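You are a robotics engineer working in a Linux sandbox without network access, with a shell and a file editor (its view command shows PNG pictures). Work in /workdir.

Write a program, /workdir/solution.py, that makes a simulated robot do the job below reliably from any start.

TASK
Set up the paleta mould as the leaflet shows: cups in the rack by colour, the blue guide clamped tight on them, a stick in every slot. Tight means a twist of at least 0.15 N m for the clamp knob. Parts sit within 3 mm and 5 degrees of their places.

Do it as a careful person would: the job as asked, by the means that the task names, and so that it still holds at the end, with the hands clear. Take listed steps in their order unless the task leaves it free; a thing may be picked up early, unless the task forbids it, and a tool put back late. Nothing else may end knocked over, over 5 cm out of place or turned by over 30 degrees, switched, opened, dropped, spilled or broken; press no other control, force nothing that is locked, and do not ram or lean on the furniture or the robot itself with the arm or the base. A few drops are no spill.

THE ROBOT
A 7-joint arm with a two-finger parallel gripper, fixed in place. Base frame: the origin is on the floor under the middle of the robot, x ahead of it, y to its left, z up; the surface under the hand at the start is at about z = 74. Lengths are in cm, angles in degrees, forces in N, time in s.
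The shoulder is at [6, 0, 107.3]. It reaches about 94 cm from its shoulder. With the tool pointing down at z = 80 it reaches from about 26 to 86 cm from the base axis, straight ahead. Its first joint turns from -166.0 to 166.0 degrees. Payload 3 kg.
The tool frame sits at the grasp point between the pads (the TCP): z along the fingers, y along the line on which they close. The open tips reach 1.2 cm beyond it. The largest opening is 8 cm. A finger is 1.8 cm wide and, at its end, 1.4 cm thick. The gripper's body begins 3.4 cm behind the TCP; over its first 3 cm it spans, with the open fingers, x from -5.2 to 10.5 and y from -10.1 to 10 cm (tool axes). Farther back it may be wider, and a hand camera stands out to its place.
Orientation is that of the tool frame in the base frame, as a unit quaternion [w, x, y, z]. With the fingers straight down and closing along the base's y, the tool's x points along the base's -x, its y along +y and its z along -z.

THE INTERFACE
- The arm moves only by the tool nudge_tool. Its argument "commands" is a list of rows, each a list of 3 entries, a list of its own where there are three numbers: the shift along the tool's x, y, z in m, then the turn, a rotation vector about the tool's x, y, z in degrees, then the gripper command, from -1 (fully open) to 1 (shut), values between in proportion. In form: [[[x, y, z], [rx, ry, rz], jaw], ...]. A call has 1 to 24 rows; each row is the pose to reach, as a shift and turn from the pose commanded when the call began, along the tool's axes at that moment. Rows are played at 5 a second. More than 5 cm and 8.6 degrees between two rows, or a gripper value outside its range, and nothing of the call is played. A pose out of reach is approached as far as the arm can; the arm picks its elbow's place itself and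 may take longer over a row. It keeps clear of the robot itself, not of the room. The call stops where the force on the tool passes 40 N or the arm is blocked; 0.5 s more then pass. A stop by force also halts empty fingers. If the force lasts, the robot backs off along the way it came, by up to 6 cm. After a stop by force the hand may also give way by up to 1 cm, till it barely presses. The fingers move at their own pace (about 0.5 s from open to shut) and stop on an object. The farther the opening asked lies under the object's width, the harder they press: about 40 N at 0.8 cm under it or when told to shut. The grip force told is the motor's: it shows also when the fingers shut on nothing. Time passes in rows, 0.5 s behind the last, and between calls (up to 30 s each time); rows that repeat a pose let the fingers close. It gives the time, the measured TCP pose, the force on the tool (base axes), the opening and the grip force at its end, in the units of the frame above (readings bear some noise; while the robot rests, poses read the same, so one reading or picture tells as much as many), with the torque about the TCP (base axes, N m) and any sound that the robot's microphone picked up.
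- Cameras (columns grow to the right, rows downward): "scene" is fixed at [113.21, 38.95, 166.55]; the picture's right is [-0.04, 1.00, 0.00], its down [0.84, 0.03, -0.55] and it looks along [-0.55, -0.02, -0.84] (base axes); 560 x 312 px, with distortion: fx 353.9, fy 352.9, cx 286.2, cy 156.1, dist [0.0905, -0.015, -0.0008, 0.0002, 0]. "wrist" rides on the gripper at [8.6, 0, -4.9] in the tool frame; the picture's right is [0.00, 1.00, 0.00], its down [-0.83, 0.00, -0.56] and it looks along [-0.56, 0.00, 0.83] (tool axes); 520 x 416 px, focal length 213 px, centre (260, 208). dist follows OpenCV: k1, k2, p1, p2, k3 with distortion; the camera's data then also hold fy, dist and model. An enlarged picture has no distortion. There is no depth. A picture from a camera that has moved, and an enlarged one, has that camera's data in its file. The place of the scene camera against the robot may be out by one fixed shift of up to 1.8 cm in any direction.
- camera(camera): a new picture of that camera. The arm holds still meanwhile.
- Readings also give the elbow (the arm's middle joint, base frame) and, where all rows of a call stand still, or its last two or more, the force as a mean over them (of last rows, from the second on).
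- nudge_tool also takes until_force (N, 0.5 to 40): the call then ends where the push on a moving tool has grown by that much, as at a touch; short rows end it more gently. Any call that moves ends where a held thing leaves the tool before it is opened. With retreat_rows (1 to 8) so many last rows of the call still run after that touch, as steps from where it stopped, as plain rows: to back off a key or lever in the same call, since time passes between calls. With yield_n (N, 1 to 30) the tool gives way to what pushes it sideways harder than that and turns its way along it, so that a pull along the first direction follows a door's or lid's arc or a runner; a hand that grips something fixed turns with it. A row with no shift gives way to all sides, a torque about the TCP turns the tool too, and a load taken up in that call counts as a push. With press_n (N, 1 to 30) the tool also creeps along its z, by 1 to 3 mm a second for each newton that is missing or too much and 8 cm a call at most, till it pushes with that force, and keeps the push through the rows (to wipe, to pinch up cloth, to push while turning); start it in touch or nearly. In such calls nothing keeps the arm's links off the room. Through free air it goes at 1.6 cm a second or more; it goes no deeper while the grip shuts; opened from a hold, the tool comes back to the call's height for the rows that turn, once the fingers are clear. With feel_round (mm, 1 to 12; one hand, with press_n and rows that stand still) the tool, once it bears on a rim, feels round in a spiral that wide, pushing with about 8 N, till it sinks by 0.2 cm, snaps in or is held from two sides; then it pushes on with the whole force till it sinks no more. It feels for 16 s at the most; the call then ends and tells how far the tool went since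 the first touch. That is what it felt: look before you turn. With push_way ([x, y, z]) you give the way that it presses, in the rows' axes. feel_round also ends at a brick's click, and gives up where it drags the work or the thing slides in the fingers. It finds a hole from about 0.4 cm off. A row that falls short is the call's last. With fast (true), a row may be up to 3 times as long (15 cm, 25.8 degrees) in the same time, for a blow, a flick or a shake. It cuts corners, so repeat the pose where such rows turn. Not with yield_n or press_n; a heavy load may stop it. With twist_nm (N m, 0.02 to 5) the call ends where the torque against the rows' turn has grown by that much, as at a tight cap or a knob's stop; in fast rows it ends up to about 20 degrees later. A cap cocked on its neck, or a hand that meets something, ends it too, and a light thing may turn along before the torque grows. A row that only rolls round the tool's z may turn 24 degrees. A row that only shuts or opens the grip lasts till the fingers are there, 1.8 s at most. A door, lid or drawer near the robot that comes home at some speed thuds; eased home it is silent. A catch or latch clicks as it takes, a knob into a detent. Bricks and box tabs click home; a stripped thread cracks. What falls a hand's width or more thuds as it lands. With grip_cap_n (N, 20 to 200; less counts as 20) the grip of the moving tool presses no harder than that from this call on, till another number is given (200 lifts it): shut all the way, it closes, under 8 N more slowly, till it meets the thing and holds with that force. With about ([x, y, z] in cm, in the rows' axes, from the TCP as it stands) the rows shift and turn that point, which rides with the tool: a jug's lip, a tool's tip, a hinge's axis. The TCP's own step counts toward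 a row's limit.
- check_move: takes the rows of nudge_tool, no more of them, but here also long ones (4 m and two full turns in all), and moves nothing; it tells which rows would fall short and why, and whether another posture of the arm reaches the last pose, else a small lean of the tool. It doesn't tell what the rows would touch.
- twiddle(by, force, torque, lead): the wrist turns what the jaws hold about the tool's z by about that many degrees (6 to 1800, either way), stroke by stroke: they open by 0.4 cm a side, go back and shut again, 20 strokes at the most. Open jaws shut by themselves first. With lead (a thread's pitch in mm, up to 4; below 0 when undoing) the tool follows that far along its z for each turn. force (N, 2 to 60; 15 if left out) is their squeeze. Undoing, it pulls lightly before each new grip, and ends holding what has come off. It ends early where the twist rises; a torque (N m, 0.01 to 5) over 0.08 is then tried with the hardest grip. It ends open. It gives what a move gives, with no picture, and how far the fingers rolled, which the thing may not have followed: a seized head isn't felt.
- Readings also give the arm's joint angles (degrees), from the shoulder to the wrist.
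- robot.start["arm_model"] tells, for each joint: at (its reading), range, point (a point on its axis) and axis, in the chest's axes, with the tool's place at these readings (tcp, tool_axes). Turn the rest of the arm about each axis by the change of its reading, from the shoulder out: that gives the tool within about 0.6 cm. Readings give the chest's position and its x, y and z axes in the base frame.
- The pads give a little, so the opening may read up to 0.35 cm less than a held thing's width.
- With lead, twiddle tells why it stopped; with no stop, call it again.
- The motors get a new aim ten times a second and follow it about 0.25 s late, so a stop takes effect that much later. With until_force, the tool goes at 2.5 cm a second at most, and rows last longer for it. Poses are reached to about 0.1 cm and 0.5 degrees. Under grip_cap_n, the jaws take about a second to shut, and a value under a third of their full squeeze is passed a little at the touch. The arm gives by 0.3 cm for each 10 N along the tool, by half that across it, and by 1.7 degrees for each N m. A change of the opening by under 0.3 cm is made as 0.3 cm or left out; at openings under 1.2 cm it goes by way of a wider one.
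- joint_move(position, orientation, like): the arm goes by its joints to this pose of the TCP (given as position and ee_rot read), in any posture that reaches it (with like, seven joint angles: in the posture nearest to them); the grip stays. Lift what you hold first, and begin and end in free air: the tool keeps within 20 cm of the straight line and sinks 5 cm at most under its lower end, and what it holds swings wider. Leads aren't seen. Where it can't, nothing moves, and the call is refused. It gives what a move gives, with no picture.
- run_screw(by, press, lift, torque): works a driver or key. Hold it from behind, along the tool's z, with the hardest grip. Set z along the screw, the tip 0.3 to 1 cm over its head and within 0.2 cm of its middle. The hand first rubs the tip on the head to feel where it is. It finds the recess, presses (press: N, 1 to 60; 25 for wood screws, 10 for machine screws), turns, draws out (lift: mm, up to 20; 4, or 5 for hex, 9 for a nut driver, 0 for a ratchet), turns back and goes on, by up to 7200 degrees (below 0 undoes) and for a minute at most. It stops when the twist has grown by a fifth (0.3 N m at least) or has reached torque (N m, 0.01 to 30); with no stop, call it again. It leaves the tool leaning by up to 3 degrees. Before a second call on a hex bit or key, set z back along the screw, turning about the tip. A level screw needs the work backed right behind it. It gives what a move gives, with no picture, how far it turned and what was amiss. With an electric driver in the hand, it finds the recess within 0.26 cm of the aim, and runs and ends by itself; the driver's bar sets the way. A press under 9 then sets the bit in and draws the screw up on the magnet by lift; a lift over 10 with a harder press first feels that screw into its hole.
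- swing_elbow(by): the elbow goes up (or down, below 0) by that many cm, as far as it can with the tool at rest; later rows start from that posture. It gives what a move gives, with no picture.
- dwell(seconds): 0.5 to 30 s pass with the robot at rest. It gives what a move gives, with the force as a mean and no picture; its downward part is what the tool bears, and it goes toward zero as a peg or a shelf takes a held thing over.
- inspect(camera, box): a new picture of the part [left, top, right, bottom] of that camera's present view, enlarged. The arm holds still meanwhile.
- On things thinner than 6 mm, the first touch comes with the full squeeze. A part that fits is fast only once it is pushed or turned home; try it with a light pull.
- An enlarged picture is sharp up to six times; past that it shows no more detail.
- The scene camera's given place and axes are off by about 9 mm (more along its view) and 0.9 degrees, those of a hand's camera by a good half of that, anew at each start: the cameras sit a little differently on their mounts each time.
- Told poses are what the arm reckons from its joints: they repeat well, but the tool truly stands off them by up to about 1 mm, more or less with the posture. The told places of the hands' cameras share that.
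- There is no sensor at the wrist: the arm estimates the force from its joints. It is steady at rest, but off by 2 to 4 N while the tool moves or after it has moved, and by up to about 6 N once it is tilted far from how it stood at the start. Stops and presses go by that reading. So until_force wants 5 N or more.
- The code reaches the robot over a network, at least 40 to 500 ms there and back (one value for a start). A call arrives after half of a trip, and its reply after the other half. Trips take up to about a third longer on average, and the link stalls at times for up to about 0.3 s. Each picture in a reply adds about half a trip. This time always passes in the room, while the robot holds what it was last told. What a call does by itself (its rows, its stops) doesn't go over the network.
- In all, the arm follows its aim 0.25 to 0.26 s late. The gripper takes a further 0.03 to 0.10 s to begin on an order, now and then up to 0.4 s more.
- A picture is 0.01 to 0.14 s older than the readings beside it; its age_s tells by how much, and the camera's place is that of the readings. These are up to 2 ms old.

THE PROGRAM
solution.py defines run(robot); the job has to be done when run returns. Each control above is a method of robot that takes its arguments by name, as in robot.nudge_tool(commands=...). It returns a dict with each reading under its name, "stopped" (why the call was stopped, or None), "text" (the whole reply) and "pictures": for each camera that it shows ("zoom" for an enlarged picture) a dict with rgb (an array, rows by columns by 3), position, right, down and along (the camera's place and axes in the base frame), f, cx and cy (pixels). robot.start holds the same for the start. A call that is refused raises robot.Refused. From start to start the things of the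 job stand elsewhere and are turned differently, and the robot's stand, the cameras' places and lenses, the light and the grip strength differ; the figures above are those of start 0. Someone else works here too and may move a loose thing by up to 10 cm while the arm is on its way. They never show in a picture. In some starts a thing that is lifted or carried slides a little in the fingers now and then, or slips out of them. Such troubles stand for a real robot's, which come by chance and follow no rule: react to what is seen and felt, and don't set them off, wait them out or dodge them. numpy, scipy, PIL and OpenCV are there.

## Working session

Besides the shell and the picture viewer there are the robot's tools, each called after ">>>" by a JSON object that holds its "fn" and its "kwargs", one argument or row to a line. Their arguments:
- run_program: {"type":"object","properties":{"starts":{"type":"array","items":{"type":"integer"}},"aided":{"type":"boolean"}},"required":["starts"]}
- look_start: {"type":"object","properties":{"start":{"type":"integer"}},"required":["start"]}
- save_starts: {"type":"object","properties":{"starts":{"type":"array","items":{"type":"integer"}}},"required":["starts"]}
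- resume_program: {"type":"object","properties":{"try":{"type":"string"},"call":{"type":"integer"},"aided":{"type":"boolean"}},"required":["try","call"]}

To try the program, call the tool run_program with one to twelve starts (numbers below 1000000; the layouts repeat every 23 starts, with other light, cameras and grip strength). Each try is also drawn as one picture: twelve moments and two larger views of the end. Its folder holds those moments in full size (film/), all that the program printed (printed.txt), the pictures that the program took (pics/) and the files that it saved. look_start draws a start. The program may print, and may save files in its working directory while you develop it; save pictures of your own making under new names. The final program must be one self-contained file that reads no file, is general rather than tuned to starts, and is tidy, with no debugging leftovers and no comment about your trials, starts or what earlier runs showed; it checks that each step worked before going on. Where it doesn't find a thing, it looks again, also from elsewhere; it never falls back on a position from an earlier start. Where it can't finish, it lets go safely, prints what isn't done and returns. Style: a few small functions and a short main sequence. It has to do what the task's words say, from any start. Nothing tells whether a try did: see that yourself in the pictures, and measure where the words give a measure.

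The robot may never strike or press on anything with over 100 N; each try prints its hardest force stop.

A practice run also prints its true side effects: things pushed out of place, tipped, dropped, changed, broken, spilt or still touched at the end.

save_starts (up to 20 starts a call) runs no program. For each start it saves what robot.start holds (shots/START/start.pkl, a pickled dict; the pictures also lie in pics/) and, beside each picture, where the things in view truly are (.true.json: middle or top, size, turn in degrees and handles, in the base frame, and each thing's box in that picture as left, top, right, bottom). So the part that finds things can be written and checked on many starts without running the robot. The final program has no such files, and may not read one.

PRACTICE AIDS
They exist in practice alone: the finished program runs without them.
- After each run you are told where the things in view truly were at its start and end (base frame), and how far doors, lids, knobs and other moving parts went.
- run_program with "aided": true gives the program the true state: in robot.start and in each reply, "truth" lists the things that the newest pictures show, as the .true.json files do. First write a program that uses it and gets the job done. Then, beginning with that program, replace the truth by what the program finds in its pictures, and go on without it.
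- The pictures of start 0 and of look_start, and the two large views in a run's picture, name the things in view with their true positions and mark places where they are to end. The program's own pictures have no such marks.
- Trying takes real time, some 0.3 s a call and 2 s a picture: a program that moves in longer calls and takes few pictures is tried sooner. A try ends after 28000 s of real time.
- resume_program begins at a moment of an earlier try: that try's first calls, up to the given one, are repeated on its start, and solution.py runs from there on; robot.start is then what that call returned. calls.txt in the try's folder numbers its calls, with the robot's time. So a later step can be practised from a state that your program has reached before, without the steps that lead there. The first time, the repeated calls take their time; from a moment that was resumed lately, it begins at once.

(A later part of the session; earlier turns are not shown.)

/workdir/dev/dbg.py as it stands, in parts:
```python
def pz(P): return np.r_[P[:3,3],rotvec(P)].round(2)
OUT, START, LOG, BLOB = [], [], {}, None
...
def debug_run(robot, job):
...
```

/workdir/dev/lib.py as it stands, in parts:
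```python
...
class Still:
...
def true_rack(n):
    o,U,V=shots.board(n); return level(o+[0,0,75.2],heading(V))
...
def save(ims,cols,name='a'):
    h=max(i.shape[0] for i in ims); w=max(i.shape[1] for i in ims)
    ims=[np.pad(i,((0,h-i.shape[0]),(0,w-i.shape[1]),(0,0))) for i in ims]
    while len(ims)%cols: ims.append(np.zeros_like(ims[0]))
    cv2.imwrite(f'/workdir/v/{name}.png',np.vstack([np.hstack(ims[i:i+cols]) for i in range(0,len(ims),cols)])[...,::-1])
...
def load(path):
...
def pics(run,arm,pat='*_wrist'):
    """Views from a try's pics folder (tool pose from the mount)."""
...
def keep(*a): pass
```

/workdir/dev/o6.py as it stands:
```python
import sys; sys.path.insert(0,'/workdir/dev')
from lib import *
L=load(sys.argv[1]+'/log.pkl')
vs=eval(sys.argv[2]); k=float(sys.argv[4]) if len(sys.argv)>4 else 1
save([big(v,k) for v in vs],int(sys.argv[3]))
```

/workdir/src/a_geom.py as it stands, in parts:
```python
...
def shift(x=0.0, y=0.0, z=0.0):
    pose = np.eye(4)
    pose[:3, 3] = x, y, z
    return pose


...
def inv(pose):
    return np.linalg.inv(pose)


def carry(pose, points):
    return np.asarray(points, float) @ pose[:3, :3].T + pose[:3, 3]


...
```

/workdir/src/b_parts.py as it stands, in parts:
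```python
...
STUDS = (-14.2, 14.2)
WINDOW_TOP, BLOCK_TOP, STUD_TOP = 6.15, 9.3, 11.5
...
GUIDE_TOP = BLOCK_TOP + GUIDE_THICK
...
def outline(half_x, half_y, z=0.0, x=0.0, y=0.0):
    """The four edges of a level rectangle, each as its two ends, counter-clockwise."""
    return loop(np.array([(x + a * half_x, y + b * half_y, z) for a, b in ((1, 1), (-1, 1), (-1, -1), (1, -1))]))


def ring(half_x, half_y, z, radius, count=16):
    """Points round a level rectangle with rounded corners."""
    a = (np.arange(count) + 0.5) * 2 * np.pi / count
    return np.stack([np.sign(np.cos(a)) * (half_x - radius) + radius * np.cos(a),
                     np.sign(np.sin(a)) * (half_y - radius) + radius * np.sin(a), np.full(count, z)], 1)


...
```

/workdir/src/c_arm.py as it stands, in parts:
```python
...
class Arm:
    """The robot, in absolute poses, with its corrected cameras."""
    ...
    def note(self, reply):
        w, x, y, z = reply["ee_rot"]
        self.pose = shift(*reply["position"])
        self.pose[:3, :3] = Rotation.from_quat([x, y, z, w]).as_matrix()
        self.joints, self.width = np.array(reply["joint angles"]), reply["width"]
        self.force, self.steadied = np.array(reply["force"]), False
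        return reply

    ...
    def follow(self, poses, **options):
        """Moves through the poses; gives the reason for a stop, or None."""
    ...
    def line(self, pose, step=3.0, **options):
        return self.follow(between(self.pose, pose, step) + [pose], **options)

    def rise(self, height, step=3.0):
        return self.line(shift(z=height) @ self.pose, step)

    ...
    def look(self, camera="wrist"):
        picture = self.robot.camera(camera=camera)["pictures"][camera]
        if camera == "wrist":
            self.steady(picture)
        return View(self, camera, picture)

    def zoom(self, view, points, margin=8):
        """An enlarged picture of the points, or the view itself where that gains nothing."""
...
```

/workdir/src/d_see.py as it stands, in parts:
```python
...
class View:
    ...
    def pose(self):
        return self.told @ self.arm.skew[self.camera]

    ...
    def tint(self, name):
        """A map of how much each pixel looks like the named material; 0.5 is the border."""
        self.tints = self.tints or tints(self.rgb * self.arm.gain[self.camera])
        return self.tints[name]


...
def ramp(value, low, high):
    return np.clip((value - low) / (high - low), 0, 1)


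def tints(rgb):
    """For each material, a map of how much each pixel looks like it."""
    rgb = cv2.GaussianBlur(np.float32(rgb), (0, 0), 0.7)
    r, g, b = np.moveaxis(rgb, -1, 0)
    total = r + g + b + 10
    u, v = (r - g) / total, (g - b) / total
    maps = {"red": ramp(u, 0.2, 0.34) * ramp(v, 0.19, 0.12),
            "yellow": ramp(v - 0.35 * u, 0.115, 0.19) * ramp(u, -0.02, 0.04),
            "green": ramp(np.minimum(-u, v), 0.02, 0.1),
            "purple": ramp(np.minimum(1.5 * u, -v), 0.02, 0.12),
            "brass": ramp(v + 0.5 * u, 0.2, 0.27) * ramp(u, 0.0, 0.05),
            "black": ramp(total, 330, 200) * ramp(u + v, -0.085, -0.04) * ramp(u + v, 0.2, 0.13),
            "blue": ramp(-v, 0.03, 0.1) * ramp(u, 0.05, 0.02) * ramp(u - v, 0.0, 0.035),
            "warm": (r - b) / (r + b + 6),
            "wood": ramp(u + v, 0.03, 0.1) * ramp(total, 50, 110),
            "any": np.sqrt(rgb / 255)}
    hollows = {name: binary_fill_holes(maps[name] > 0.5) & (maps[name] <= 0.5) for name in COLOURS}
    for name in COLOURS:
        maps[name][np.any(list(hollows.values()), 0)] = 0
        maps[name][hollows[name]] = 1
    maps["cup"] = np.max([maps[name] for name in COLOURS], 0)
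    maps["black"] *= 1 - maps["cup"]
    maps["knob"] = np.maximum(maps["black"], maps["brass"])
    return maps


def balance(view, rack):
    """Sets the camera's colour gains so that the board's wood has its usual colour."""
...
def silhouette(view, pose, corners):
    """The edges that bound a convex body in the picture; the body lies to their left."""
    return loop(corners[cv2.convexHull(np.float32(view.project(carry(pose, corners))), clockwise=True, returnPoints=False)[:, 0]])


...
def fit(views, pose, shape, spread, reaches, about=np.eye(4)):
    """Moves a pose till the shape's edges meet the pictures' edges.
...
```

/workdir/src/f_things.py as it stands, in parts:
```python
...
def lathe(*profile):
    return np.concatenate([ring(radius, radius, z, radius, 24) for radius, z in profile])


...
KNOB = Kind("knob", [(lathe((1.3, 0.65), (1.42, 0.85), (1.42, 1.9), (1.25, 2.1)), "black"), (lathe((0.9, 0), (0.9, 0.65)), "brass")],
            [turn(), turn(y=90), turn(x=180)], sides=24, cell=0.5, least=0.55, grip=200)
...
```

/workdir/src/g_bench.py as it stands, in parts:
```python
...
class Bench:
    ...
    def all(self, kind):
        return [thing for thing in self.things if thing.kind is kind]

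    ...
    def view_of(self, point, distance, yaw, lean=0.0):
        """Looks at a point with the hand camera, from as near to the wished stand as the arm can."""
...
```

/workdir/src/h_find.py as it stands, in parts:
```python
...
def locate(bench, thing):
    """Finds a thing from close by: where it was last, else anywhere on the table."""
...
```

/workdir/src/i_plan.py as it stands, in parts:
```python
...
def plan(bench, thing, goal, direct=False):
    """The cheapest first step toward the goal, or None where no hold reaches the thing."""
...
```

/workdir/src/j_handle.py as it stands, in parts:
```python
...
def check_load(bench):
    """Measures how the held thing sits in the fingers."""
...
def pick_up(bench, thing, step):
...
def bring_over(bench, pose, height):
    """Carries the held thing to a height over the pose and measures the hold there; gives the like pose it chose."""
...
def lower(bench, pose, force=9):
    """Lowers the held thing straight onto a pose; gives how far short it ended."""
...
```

>>> {"fn": "resume_program", "kwargs": {
  "try": "021_start6",
  "call": 246
}}

```text
start 6: the program ran to its end; ended at 512 s after 72 calls; force stops 0; side effects: pm knob0 is still touched; picture: runs/022_start6/film.png
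truly, at the start (base frame, cm): red paleta cup middle [60.5, -23.5, 79.6], turned 90.0 degrees; paleta stick middle [62.3, 27.5, 80.9], turned 90.0 degrees; red paleta cup middle [73.4, -27.3, 79.6], turned 35.0 degrees; paleta stick middle [56.3, 27.5, 80.9], turned 90.0 degrees; yellow paleta cup middle [55.2, -15.5, 79.6], turned -4.0 degrees; paleta stick middle [62.3, 31.7, 80.9], turned 90.0 degrees; yellow paleta cup middle [69.8, -16.3, 79.6], turned -8.0 degrees; paleta stick middle [56.3, 31.7, 80.9], turned 90.0 degrees; green paleta cup middle [68.0, -23.5, 79.6], turned 90.0 degrees; paleta stick middle [62.3, 35.9, 80.9], turned 90.0 degrees; green paleta cup middle [48.6, -31.8, 79.6], turned -25.0 degrees; paleta stick middle [56.3, 35.9, 80.9], turned 90.0 degrees; purple paleta cup middle [60.5, -15.5, 79.6], turned 90.0 degrees; paleta stick middle [62.3, 40.1, 80.9], turned 90.0 degrees; purple paleta cup middle [64.9, -35.9, 79.6], turned -88.0 degrees; paleta stick middle [56.3, 40.1, 80.9], turned 90.0 degrees
truly, at the end (base frame, cm): red paleta cup middle [53.7, -5.4, 80.1], turned 88.0 degrees; paleta stick middle [62.3, 27.5, 80.9], turned 90.0 degrees; red paleta cup middle [58.9, -5.6, 80.1], turned 88.0 degrees; paleta stick middle [56.3, 27.5, 80.9], turned 90.0 degrees; yellow paleta cup middle [53.9, 0.7, 80.1], turned 88.0 degrees; paleta stick middle [62.3, 31.7, 80.9], turned 90.0 degrees; yellow paleta cup middle [59.1, 0.6, 80.1], turned 89.0 degrees; paleta stick middle [56.3, 31.7, 80.9], turned 90.0 degrees; green paleta cup middle [59.3, 6.8, 80.1], turned -91.0 degrees; paleta stick middle [62.3, 35.9, 80.9], turned 90.0 degrees; green paleta cup middle [54.1, 6.9, 80.1], turned 89.0 degrees; paleta stick middle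 [56.3, 35.9, 80.9], turned 90.0 degrees; purple paleta cup middle [59.4, 13.0, 80.1], turned 88.0 degrees; paleta stick middle [62.3, 40.1, 80.9], turned 90.0 degrees; paleta stick middle [56.3, 40.1, 80.9], turned 90.0 degrees; stick guide middle [56.5, 3.9, 86.1], turned 89.0 degrees
```

```bash
cd /workdir; cut -c1-420 runs/$(ls runs | tail -1)/out.txt
```

```text
[256] seek knob 0.83 [10.68 19.3  -0.    0.    0.   -0.76]
[261] hover knob 0.8 [-0.01  0.02  0.    0.    0.    0.27]
[264] grip 2.74 [ 0.01  0.05 -0.08  0.    0.23  0.15]
[267] load knob 0.55 0.35 [-0.15  0.01 -0.04  0.06  2.47 -0.02] 2.74
[271] load knob 0.72 0.51 [ 0.18  0.01 -0.07  0.12 -2.61 -0.02] 2.74
[273] lower True [0.02 0.11 0.   0.06 0.2  0.  ] [ 0.4 -0.8  0.4]
[273] IN 0 0 [-0.02  0.11 -0.  ]
[276] load knob 0.7 0.4 [-0.03 -0.05 -0.12 -0.48  0.03  0.01] 2.67
[278] lower True [ 0.04  0.02 -0.75 -0.14  0.35 -0.  ] [ 0.   0.5 -0.2]
[279]   ! nudge_tool t=436.2 stopped in row 3: it sank and bears again, or is held from two sides; the commanded pose i {} [56.82, -10.32, 87.61] [-5.0, 13.5, -6.3, 133.6, 3.1, 33.3, -13.3] 2.64
[279] FEEL 0.1 0 [-0.13 -0.   -0.11] [1.4, -0.5, 0.1] 436.2 stopped in row 3: it sank and bears again, or is held from two sides; the commanded pose is now the measured one []
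[282] load knob 0.71 0.41 [-0.14  0.    0.08 -0.01  2.36  0.01] 2.64
[284] lower True [-0.13  0.09 -0.84 -0.02 -0.38  0.23] [ 1.2 -1.   0.1]
[285]   ! nudge_tool t=447.9 stopped in row 3: it sank and bears again, or is held from two sides; the commanded pose i {} [56.61, -10.4, 87.67] [-5.5, 12.6, -6.0, 135.8, 4.2, 29.4, -14.7] 2.64
[285] FEEL -0.1 0 [-0.4  -0.08  0.02] [2.9, -1.4, -0.5] 447.9 stopped in row 3: it sank and bears again, or is held from two sides; the commanded pose is now the measured one []
[288] load knob 0.72 0.45 [ 0.07 -0.01 -0.08 -0.24 -0.1   0.01] 2.64
[290] lower True [-0.05  0.09 -0.74 -0.02  0.09 -0.01] [ 0.9 -0.8  0.6]
[291]   ! nudge_tool t=460.2 stopped in row 3: it sank and bears again, or is held from two sides; the commanded pose i {} [56.46, -10.4, 87.66] [-5.8, 12.5, -5.8, 135.8, 4.7, 29.9, -15.2] 2.64
[291] FEEL 0 0.1 [-0.48 -0.08 -0.07] [1.6, -2.2, -0.9] 460.2 stopped in row 3: it sank and bears again, or is held from two sides; the commanded pose is now the measured one []
[294] load knob 0.7 0.43 [ 0.03 -0.01 -0.02 -0.27 -0.63  0.  ] 2.64
[296] lower True [-0.09 -0.04 -0.74  0.14  0.15  0.09] [ 0.8 -0.3 -0.3]
[297]   ! nudge_tool t=474.2 stopped in row 3: it sank and bears again, or is held from two sides; the commanded pose i {} [57.46, -10.42, 87.77] [-5.9, 13.7, -5.5, 133.5, 5.0, 31.5, -15.2] 2.64
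[297] FEEL 0 -0.1 [ 0.53 -0.1   0.02] [2.5, -0.6, -0.1] 474.2 stopped in row 3: it sank and bears again, or is held from two sides; the commanded pose is now the measured one []
[300] load knob 0.7 0.43 [ 0.    0.    0.02 -0.13  0.31  0.01] 2.64
[302] lower True [ 0.   -0.04 -0.76 -0.08  0.11 -0.04] [ 0.8 -0.4  0.9]
[303]   ! nudge_tool t=484.7 stopped in row 3: it sank and bears again, or is held from two sides; the commanded pose i {} [57.47, -10.26, 87.76] [-5.8, 13.7, -5.5, 133.7, 4.7, 31.1, -14.7] 2.64
[303] FEEL 0.25 0 [0.55 0.06 0.03] [2.0, -0.9, -0.3] 484.7 stopped in row 3: it sank and bears again, or is held from two sides; the commanded pose is now the measured one []
[306] load knob 0.69 0.47 [-0.02 -0.   -0.01 -0.14  0.78  0.02] 2.64
[308] lower True [-0.09 -0.04 -0.73 -0.17 -0.14  0.06] [ 0.2  0.4 -1. ]
[309]   ! nudge_tool t=498.8 stopped in row 3: it sank and bears again, or is held from two sides; the commanded pose i {} [57.5, -10.6, 87.76] [-6.3, 13.8, -5.4, 133.6, 5.6, 31.2, -15.8] 2.64
[309] FEEL 0 -0.25 [ 0.59 -0.27  0.01] [-0.6, -1.7, -1.1] 498.8 stopped in row 3: it sank and bears again, or is held from two sides; the commanded pose is now the measured one []
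[312] load knob 0.71 0.46 [-0.    0.    0.01 -0.03  0.43  0.02] 2.64
[314] lower True [-0.11 -0.02 -0.75  0.09 -0.06  0.04] [ 0.6 -0.7  1. ]
[315]   ! nudge_tool t=510.4 stopped in row 3: it sank and bears again, or is held from two sides; the commanded pose i {} [56.31, -10.41, 87.7] [-6.3, 12.0, -5.3, 136.8, 5.8, 28.5, -16.0] 2.64
[315] FEEL -0.3 0.3 [-0.59 -0.08 -0.03] [-0.2, 0.6, 0.0] 510.4 stopped in row 3: it sank and bears again, or is held from two sides; the commanded pose is now the measured one []
[318] load knob 0.7 0.42 [-0.12 -0.01  0.01 -0.1   1.69  0.05] 2.67
[318] END cpu 3.71 MB 152
```

```bash
cd /workdir && cat > dev/t6.py <<'E'

def sight(bench):
    arm = bench.arm
    view = arm.look()
    view = arm.zoom(view, carry(bench.rack, outline(5, 1.1, BLOCK_TOP, 0, STUDS[0])), 15)
    stud = lathe((0.3, GUIDE_TOP), (0.3, STUD_TOP - 0.1), (0.2, STUD_TOP)) + STUDS[0] * Y
    rack, share = fit([view], bench.rack, lambda v, p: [(np.repeat(silhouette(v, p, stud), 2, 0), 'any')], (0.3, 0.3, 0, 0, 0, 0), (0.4, 0.25, 0.12, 0.08))
    note('   sight', share, pz(inv(bench.rack) @ rack))
    bench.rack = rack

def job(bench):
    arm = bench.arm
    knob = bench.all(KNOB)[0]
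    locate(bench, knob)
    place = shift(0, STUDS[0], STUD_TOP - 0.75)
    pick_up(bench, knob, plan(bench, knob, bench.rack @ place))
    place = inv(bench.rack) @ bring_over(bench, bench.rack @ place, 2.5)
    sight(bench)
    for mode in ('wiggle', 'feel2'):
      for dx, dy in ((0.1, 0), (-0.1, 0), (0, 0.15), (0, -0.15), (0.22, 0), (-0.2, 0.2)):
        goal = bench.rack @ place
        g = shift(dx, dy) @ goal
        short = lower(bench, g, 6)
        tool = goal @ inv(knob.in_hand)
        if short > 0.35:
            if mode == 'wiggle':
                k = np.arange(1, 23)
                r, a = 0.25 * np.minimum(k / 17, (22 - k) / 4), k * 2 * np.pi / 6.3
                stop = arm.follow([shift(x, y) @ arm.pose for x, y in zip(r * np.cos(a), r * np.sin(a))], press_n=7)
            else:
                stop = arm.follow([arm.pose] * 3, press_n=8, feel_round=2)
            note(mode, dx, dy, arm.pose[:3, 3] - tool[:3, 3], arm.force, stop and stop[:60])
        else:
            note('IN', dx, dy, arm.pose[:3, 3] - tool[:3, 3])
        arm.line(shift(z=tool[2, 3] + 2.5 - arm.pose[2, 3]) @ arm.pose)
        check_load(bench)
        sight(bench)

def run(robot):
    debug_run(robot, job)
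E
dev/mk t6 runs/021_start6/guide.cp
```

```text
call 246
```

>>> {"fn": "resume_program", "kwargs": {
  "try": "021_start6",
  "call": 246
}}

```text
start 6: the program ran to its end; ended at 556 s after 122 calls; force stops 0; side effects: pm knob0 is still touched; picture: runs/023_start6/film.png
truly, at the start (base frame, cm): red paleta cup middle [60.5, -23.5, 79.6], turned 90.0 degrees; paleta stick middle [62.3, 27.5, 80.9], turned 90.0 degrees; red paleta cup middle [73.4, -27.3, 79.6], turned 35.0 degrees; paleta stick middle [56.3, 27.5, 80.9], turned 90.0 degrees; yellow paleta cup middle [55.2, -15.5, 79.6], turned -4.0 degrees; paleta stick middle [62.3, 31.7, 80.9], turned 90.0 degrees; yellow paleta cup middle [69.8, -16.3, 79.6], turned -8.0 degrees; paleta stick middle [56.3, 31.7, 80.9], turned 90.0 degrees; green paleta cup middle [68.0, -23.5, 79.6], turned 90.0 degrees; paleta stick middle [62.3, 35.9, 80.9], turned 90.0 degrees; green paleta cup middle [48.6, -31.8, 79.6], turned -25.0 degrees; paleta stick middle [56.3, 35.9, 80.9], turned 90.0 degrees; purple paleta cup middle [60.5, -15.5, 79.6], turned 90.0 degrees; paleta stick middle [62.3, 40.1, 80.9], turned 90.0 degrees; purple paleta cup middle [64.9, -35.9, 79.6], turned -88.0 degrees; paleta stick middle [56.3, 40.1, 80.9], turned 90.0 degrees
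truly, at the end (base frame, cm): red paleta cup middle [53.4, -6.4, 80.1], turned 88.0 degrees; paleta stick middle [62.3, 27.5, 80.9], turned 90.0 degrees; red paleta cup middle [58.6, -6.6, 80.1], turned 88.0 degrees; paleta stick middle [56.3, 27.5, 80.9], turned 90.0 degrees; yellow paleta cup middle [53.6, -0.1, 80.1], turned 88.0 degrees; paleta stick middle [62.3, 31.7, 80.9], turned 90.0 degrees; yellow paleta cup middle [58.7, -0.3, 80.1], turned 88.0 degrees; paleta stick middle [56.3, 31.7, 80.9], turned 90.0 degrees; green paleta cup middle [59.1, 5.8, 80.1], turned -92.0 degrees; paleta stick middle [62.3, 35.9, 80.9], turned 90.0 degrees; green paleta cup middle [53.8, 6.1, 80.1], turned 88.0 degrees; paleta stick middle [56.3, 35.9, 80.9], turned 90.0 degrees; purple paleta cup middle [59.3, 12.0, 80.1], turned 88.0 degrees; paleta stick middle [62.3, 40.1, 80.9], turned 90.0 degrees; purple paleta cup middle [54.0, 12.2, 80.1], turned 89.0 degrees; paleta stick middle [56.3, 40.1, 80.9], turned 90.0 degrees
```

```bash
cd /workdir; grep -vE ' load |  !' runs/$(ls runs | tail -1)/out.txt | cut -c1-150
```

```text
[256] seek knob 0.82 [10.7  19.3  -0.    0.    0.   -3.58]
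[261] hover knob 0.78 [-0.03  0.04  0.01  0.    0.    2.09]
[264] grip 2.74 [-0.   -0.02 -0.02  0.11 -0.35 -0.04]
[273]    sight 0.45 [ 0.09  0.06  0.    0.    0.   -0.  ]
[275] lower True [-0.07 -0.02 -0.77 -0.04  0.04 -0.04] [ 0.5 -1.7  0.4]
[276] wiggle 0.1 0 [0.03 0.06 0.01] [-4.6  1.1  4.9] None
[281]    sight 0.35 [-0.18 -0.17  0.    0.    0.   -0.  ]
[283] lower True [-0.09  0.05 -0.72 -0.16 -0.21 -0.06] [-0.5 -1.3  0.1]
[284] wiggle -0.1 0 [ 0.08 -0.02 -0.08] [-0.6  0.6  7.3] None
[289]    sight 0.41 [-0.05 -0.13  0.    0.    0.   -0.  ]
[291] lower True [-0.04  0.08 -0.78 -0.05 -0.43  0.37] [ 0.6 -0.8  1.1]
[292] wiggle 0 0.15 [0.18 0.2  0.79] [ 1.9 -2.2  6. ] None
[297]    sight 0.38 [-0.01  0.    0.    0.    0.   -0.  ]
[299] lower True [-0.04  0.02 -0.82 -0.06  0.43 -0.06] [ 1.  -0.7 -1. ]
[300] wiggle 0 -0.15 [-0.04  0.    0.01] [-3.9  5.1  5.4] None
[305]    sight 0.47 [-0.15 -0.33  0.    0.    0.   -0.  ]
[307] lower True [-0.04  0.03 -0.74  0.01 -0.04  0.37] [ 0.2 -1.1  0.8]
[308] wiggle 0.22 0 [ 0.38 -0.02  0.74] [ 2.1 -1.3  7.2] None
[313]    sight 0.35 [-0.  0.  0.  0.  0. -0.]
[315] lower True [-0.02  0.04 -0.75  0.08 -0.14  0.25] [ 0.2 -1.6  2.3]
[316] wiggle -0.2 0.2 [-0.06  0.04 -0.04] [ 1.3 -4.7  6.2] None
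[321]    sight 0.49 [-0.19  0.03  0.    0.    0.   -0.  ]
[323] lower True [-0.03  0.   -0.74 -0.    0.1  -0.35] [-0.2  0.1  0.3]
[324] feel2 0.1 0 [ 0.01  0.01 -0.01] [ 0.9 -0.3 -2.3] stopped in row 3: it sank and bears again, or is held from t
[329]    sight 0.44 [-0.1  -0.04  0.    0.    0.   -0.  ]
[331] lower True [-0.    0.02  0.05  0.13  0.24 -0.16] [-0.1 -1.8  0.7]
[331] IN -0.1 0 [-0.09  0.02 -0.05]
[336]    sight 0.43 [-0.19 -0.12  0.    0.    0.   -0.  ]
[338] lower True [-0.05  0.06 -0.74 -0.48  0.17 -0.18] [ 0.9 -0.8 -0.1]
[339] feel2 0 0.15 [-0.03  0.01 -0.07] [1.1 0.9 1.2] stopped in row 3: it sank and bears again, or is held from t
[344]    sight 0.48 [-0.12 -0.08  0.    0.    0.   -0.  ]
[346] lower True [-0.15  0.04 -0.71 -0.17 -0.08  0.33] [ 2.2 -1.4  1.1]
[347] feel2 0 -0.15 [ 0.03  0.01 -0.06] [-0.1 -0.8 -0.2] stopped in row 3: it sank and bears again, or is held from t
[352]    sight 0.51 [-0.13 -0.14  0.    0.    0.   -0.  ]
[354] lower True [-0.18  0.03 -0.74  0.29 -0.11 -0.21] [-0.7 -1.3 -0.9]
[355] feel2 0.22 0 [ 0.04  0.06 -0.07] [ 0.4 -0.7  1.2] stopped in row 3: it sank and bears again, or is held from t
[360]    sight 0.35 [-0.23 -0.14  0.    0.    0.   -0.  ]
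[362] lower True [-0.14  0.07 -0.71  0.21 -0.15 -0.02] [ 0.2 -1.8  0.4]
[363] feel2 -0.2 0.2 [-0.19  0.14  0.74] [2.  0.8 7. ] None
[368]    sight 0.54 [-0.01  0.01  0.    0.    0.   -0.  ]
[368] END cpu 4.11 MB 153
```

```bash
cd /workdir && cat > dev/t6.py <<'E'

def job(bench):
    arm = bench.arm
    arm.note(arm.robot.dwell(seconds=0.5))
    arm.opening = arm.width
    arm.rise(6)
    r = arm.robot.camera(camera='scene')
    note([t for t in r['truth'] if 'stick' in t['name']])
    p = np.array([t['centre'] for t in r['truth'] if t['name'] == 'paleta stick' and t['tilt'] > 45][0])
    note(carry(inv(bench.rack), p))
    for off, d, yaw, lean in [((8, 6, 0), 34, 0, -20), ((-6, 8, 0), 34, 60, -10), ((5, -9, 0), 34, -60, -10), ((0, 0, 0), 22, -55, 0), ((0, 0, 0), 22, 0, -25), ((0, 0, 0), 22, 55, 0)]:
        v = bench.view_of(p + off, d, yaw, lean)
        keep('wide', v)
        keep('close', arm.zoom(v, p + ring(7, 7, 0, 7), 10))
    v = arm.look('scene')
    keep('scene', v, arm.zoom(v, p + ring(20, 20, 0, 20), 10))
    LOG['p'] = [t for t in r['truth'] if t['name'] == 'paleta stick' and t['tilt'] > 45][0]

def run(robot):
    debug_run(robot, job)
E
dev/mk t6 runs/016_start1/sticks.cp
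```

```text
call 255
```

>>> {"fn": "resume_program", "kwargs": {
  "try": "016_start1",
  "call": 344,
  "aided": true
}}

```text
start 1: the program ran to its end; ended at 629 s after 23 calls; force stops 0; side effects: none; picture: runs/024_start1/film.png
truly, at the start (base frame, cm): red paleta cup middle [60.7, -22.5, 79.6], turned -31.0 degrees; paleta stick middle [62.3, 27.5, 80.9], turned 90.0 degrees; red paleta cup middle [73.0, -34.9, 79.6], turned -136.0 degrees; paleta stick middle [56.3, 27.5, 80.9], turned 90.0 degrees; yellow paleta cup middle [49.6, -17.8, 79.6], turned -135.0 degrees; paleta stick middle [62.3, 31.7, 80.9], turned 90.0 degrees; yellow paleta cup middle [67.9, -17.8, 79.6], turned 161.0 degrees; paleta stick middle [56.3, 31.7, 80.9], turned 90.0 degrees; green paleta cup middle [74.1, -22.7, 79.6], turned 99.0 degrees; paleta stick middle [62.3, 35.9, 80.9], turned 90.0 degrees; green paleta cup middle [54.6, -29.5, 79.6], turned -178.0 degrees; paleta stick middle [56.3, 35.9, 80.9], turned 90.0 degrees; purple paleta cup middle [60.5, -15.5, 79.6], turned 90.0 degrees; paleta stick middle [62.3, 40.1, 80.9], turned 90.0 degrees; purple paleta cup middle [60.4, -32.4, 79.6], turned 90.0 degrees; paleta stick middle [56.3, 40.1, 80.9], turned 90.0 degrees
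truly, at the end (base frame, cm): red paleta cup middle [54.3, -5.4, 80.1], turned 90.0 degrees; paleta stick middle [59.5, 0.7, 81.8], turned 90.0 degrees; red paleta cup middle [59.5, -5.4, 80.1], turned -90.0 degrees; paleta stick middle [46.6, -6.6, 75.4], turned 86.0 degrees; yellow paleta cup middle [54.3, 0.8, 80.1], turned -91.0 degrees; paleta stick middle [62.3, 31.7, 80.9], turned 90.0 degrees; yellow paleta cup middle [59.5, 0.8, 80.1], turned -90.0 degrees; paleta stick middle [56.3, 31.7, 80.9], turned 90.0 degrees; green paleta cup middle [59.6, 7.0, 80.1], turned 90.0 degrees; paleta stick middle [62.3, 35.9, 80.9], turned 90.0 degrees; green paleta cup middle [54.3, 7.0, 80.1], turned -90.0 degrees; paleta stick middle [56.3, 35.9, 80.9], turned 90.0 degrees; purple paleta cup middle [59.6, 13.2, 80.1], turned 89.0 degrees; paleta stick middle [62.3, 40.1, 80.9], turned 90.0 degrees; purple paleta cup middle [54.3, 13.3, 80.1], turned -90.0 degrees; paleta stick middle [56.3, 40.1, 80.9], turned 90.0 degrees
```

```bash
cd /workdir; R=runs/$(ls runs | tail -1); tail -n +2 $R/out.txt | cut -c1-250; python3 dev/o6.py $R "L['wide'][:3]+L['close'][3:]+L['scene']" 3 0.9
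```

```text
[258] [-10.32 -10.5    0.32]
[278] END cpu 1.11 MB 109
```

View /workdir/v/a.png

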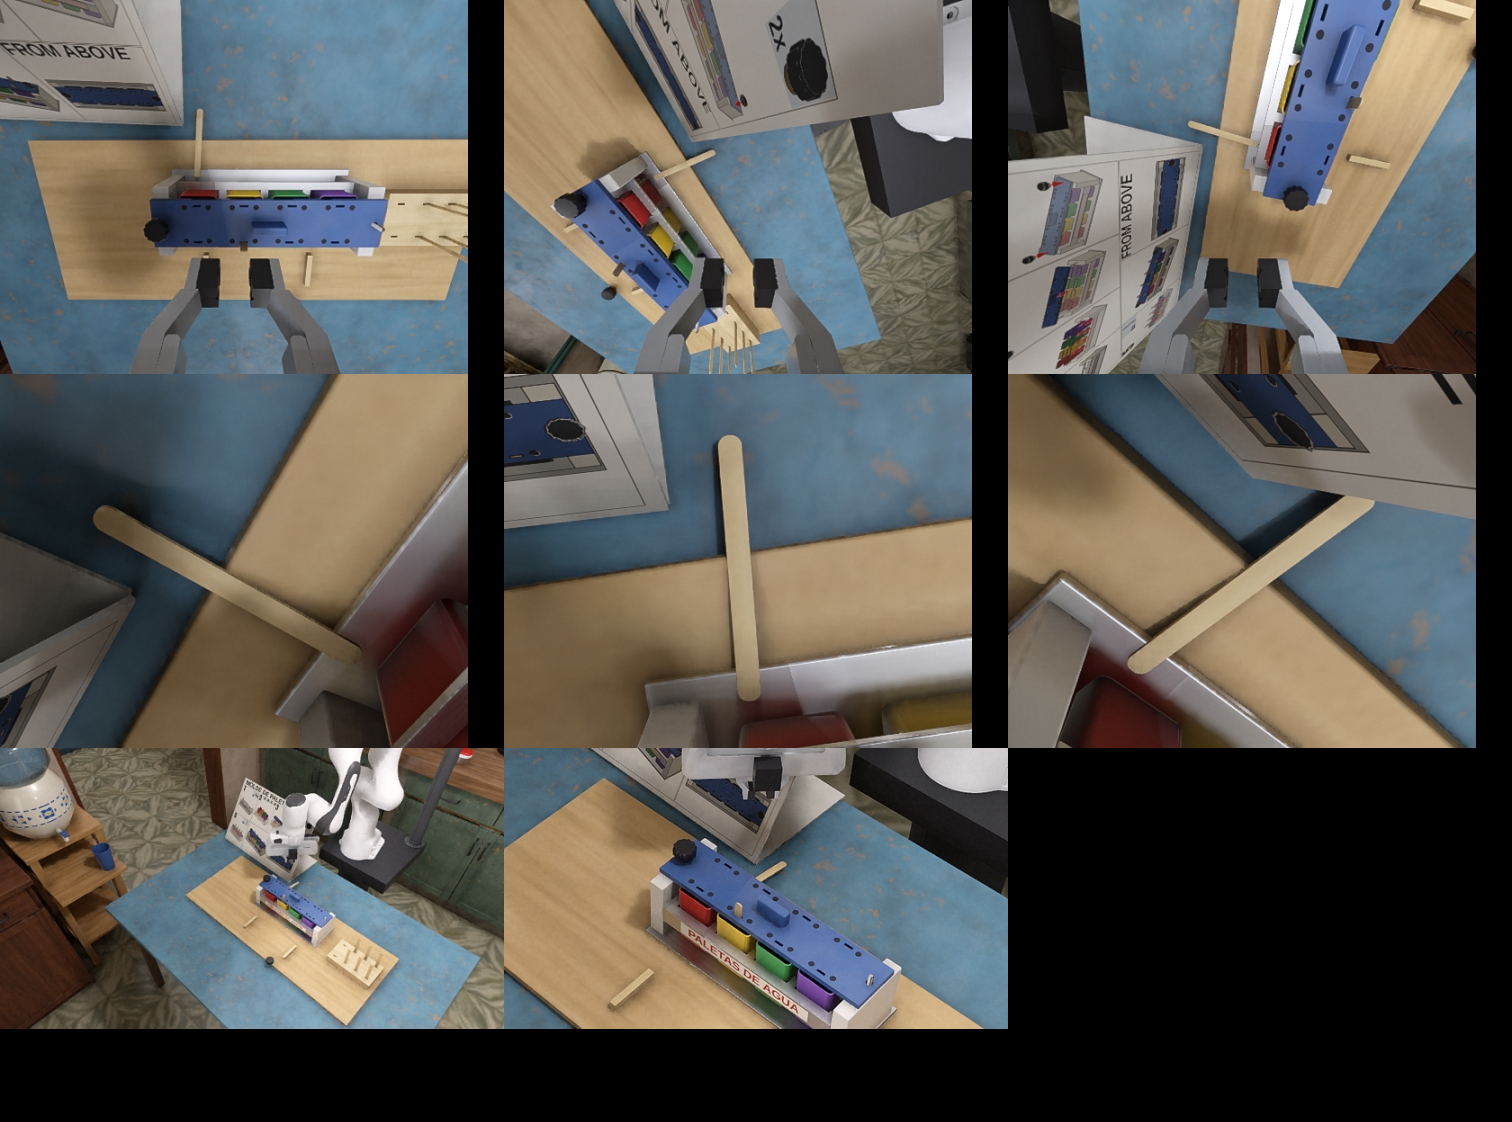

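```bash
cd /workdir && cat > dev/o20.py <<'E'
import sys; sys.path.insert(0,'/workdir/dev')
from lib import *
L=load('runs/024_start1/log.pkl')
vs=[L['wide'][0],L['close'][3],L['close'][4]]
for run in ['021_start2','021_start6','021_start10']:
    M=load(f'runs/{run}/log.pkl'); vs.append(M['wide'][4])
for n,run in ((3,'021_start3'),(4,'021_start4'),(5,'021_start5')):
    arm=Arm(Still(n)); v=pics(run,arm)[5]; arm.width=8; balance(v,true_rack(n)); vs.append(v)
ims=[]
for v in vs:
    rgb=cv2.GaussianBlur(np.float32(v.rgb*v.arm.gain['wrist']),(0,0),1.0); r,g,b=np.moveaxis(rgb,-1,0)
    h=(r-g)/np.maximum(r-b,15)
    im=cv2.applyColorMap(np.uint8(255*ramp(h,0.2,0.55)),cv2.COLORMAP_JET)[...,::-1]*((r-b)/(r+b+6)>0.12)[...,None]
    ims.append(cv2.resize(np.uint8(im),None,fx=.85,fy=.85))
save(ims,3)
E
python3 dev/o20.py
```

```text
(no output)
```

View /workdir/v/a.png

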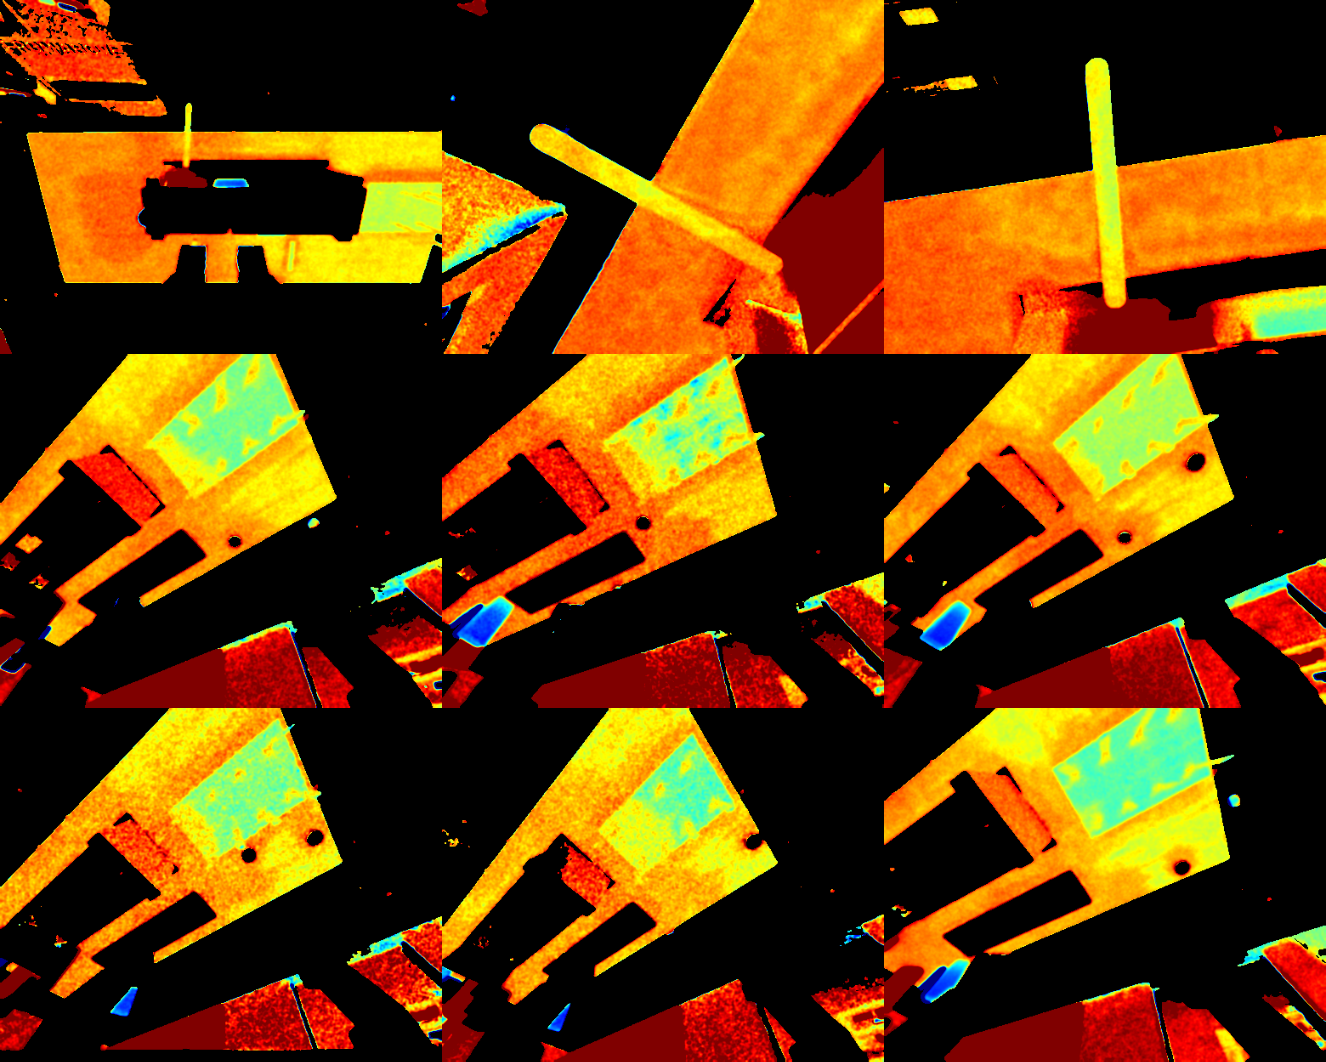

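```bash
cd /workdir && python3 - <<'E'
p='src/d_see.py'
s=open(p).read()
s=s.replace("tints(self.rgb * self.arm.gain[self.camera])","tints(self.rgb * self.arm.gain[self.camera], self.focal[0])")
s=s.replace("def tints(rgb):","def tints(rgb, focal):")
s=s.replace('''            "any": np.sqrt''','''            "white": ramp(np.abs(u + v - 0.03), 0.13, 0.09) * ramp(total, 200, 330),
            "any": np.sqrt''')
s=s.replace('''    return maps
''','''    pale = cv2.GaussianBlur(np.log(g + 8) - 3 * u + 0.6 * maps["wood"], (0, 0), focal / 300)
    ridge = cv2.morphologyEx(pale, cv2.MORPH_TOPHAT, np.ones((int(focal / 24) * 2 + 1,) * 2, np.uint8))
    maps["stick"] = ramp(ridge, 0.05, 0.14) * maps["wood"] * (1 - maps["cup"])
    return maps
''')
open(p,'w').write(s)
E
cat > dev/o20.py <<'E'
import sys; sys.path.insert(0,'/workdir/dev')
from lib import *
L=load('runs/024_start1/log.pkl')
vs=L['wide'][:3]+L['close'][3:]
ims=[cv2.resize(np.uint8(255*np.dstack([v.tint('stick'),v.tint('stick'),v.tint('white')])),None,fx=.8,fy=.8) for v in vs]
for run in ['021_start2','021_start6','021_start10']:
    v=load(f'runs/{run}/log.pkl')['wide'][0]
    ims.append(cv2.resize(np.uint8(255*np.dstack([v.tint('stick'),v.tint('stick'),v.tint('white')])),None,fx=.8,fy=.8))
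save(ims,3)
E
python3 dev/o20.py
```

```text
(no output)
```

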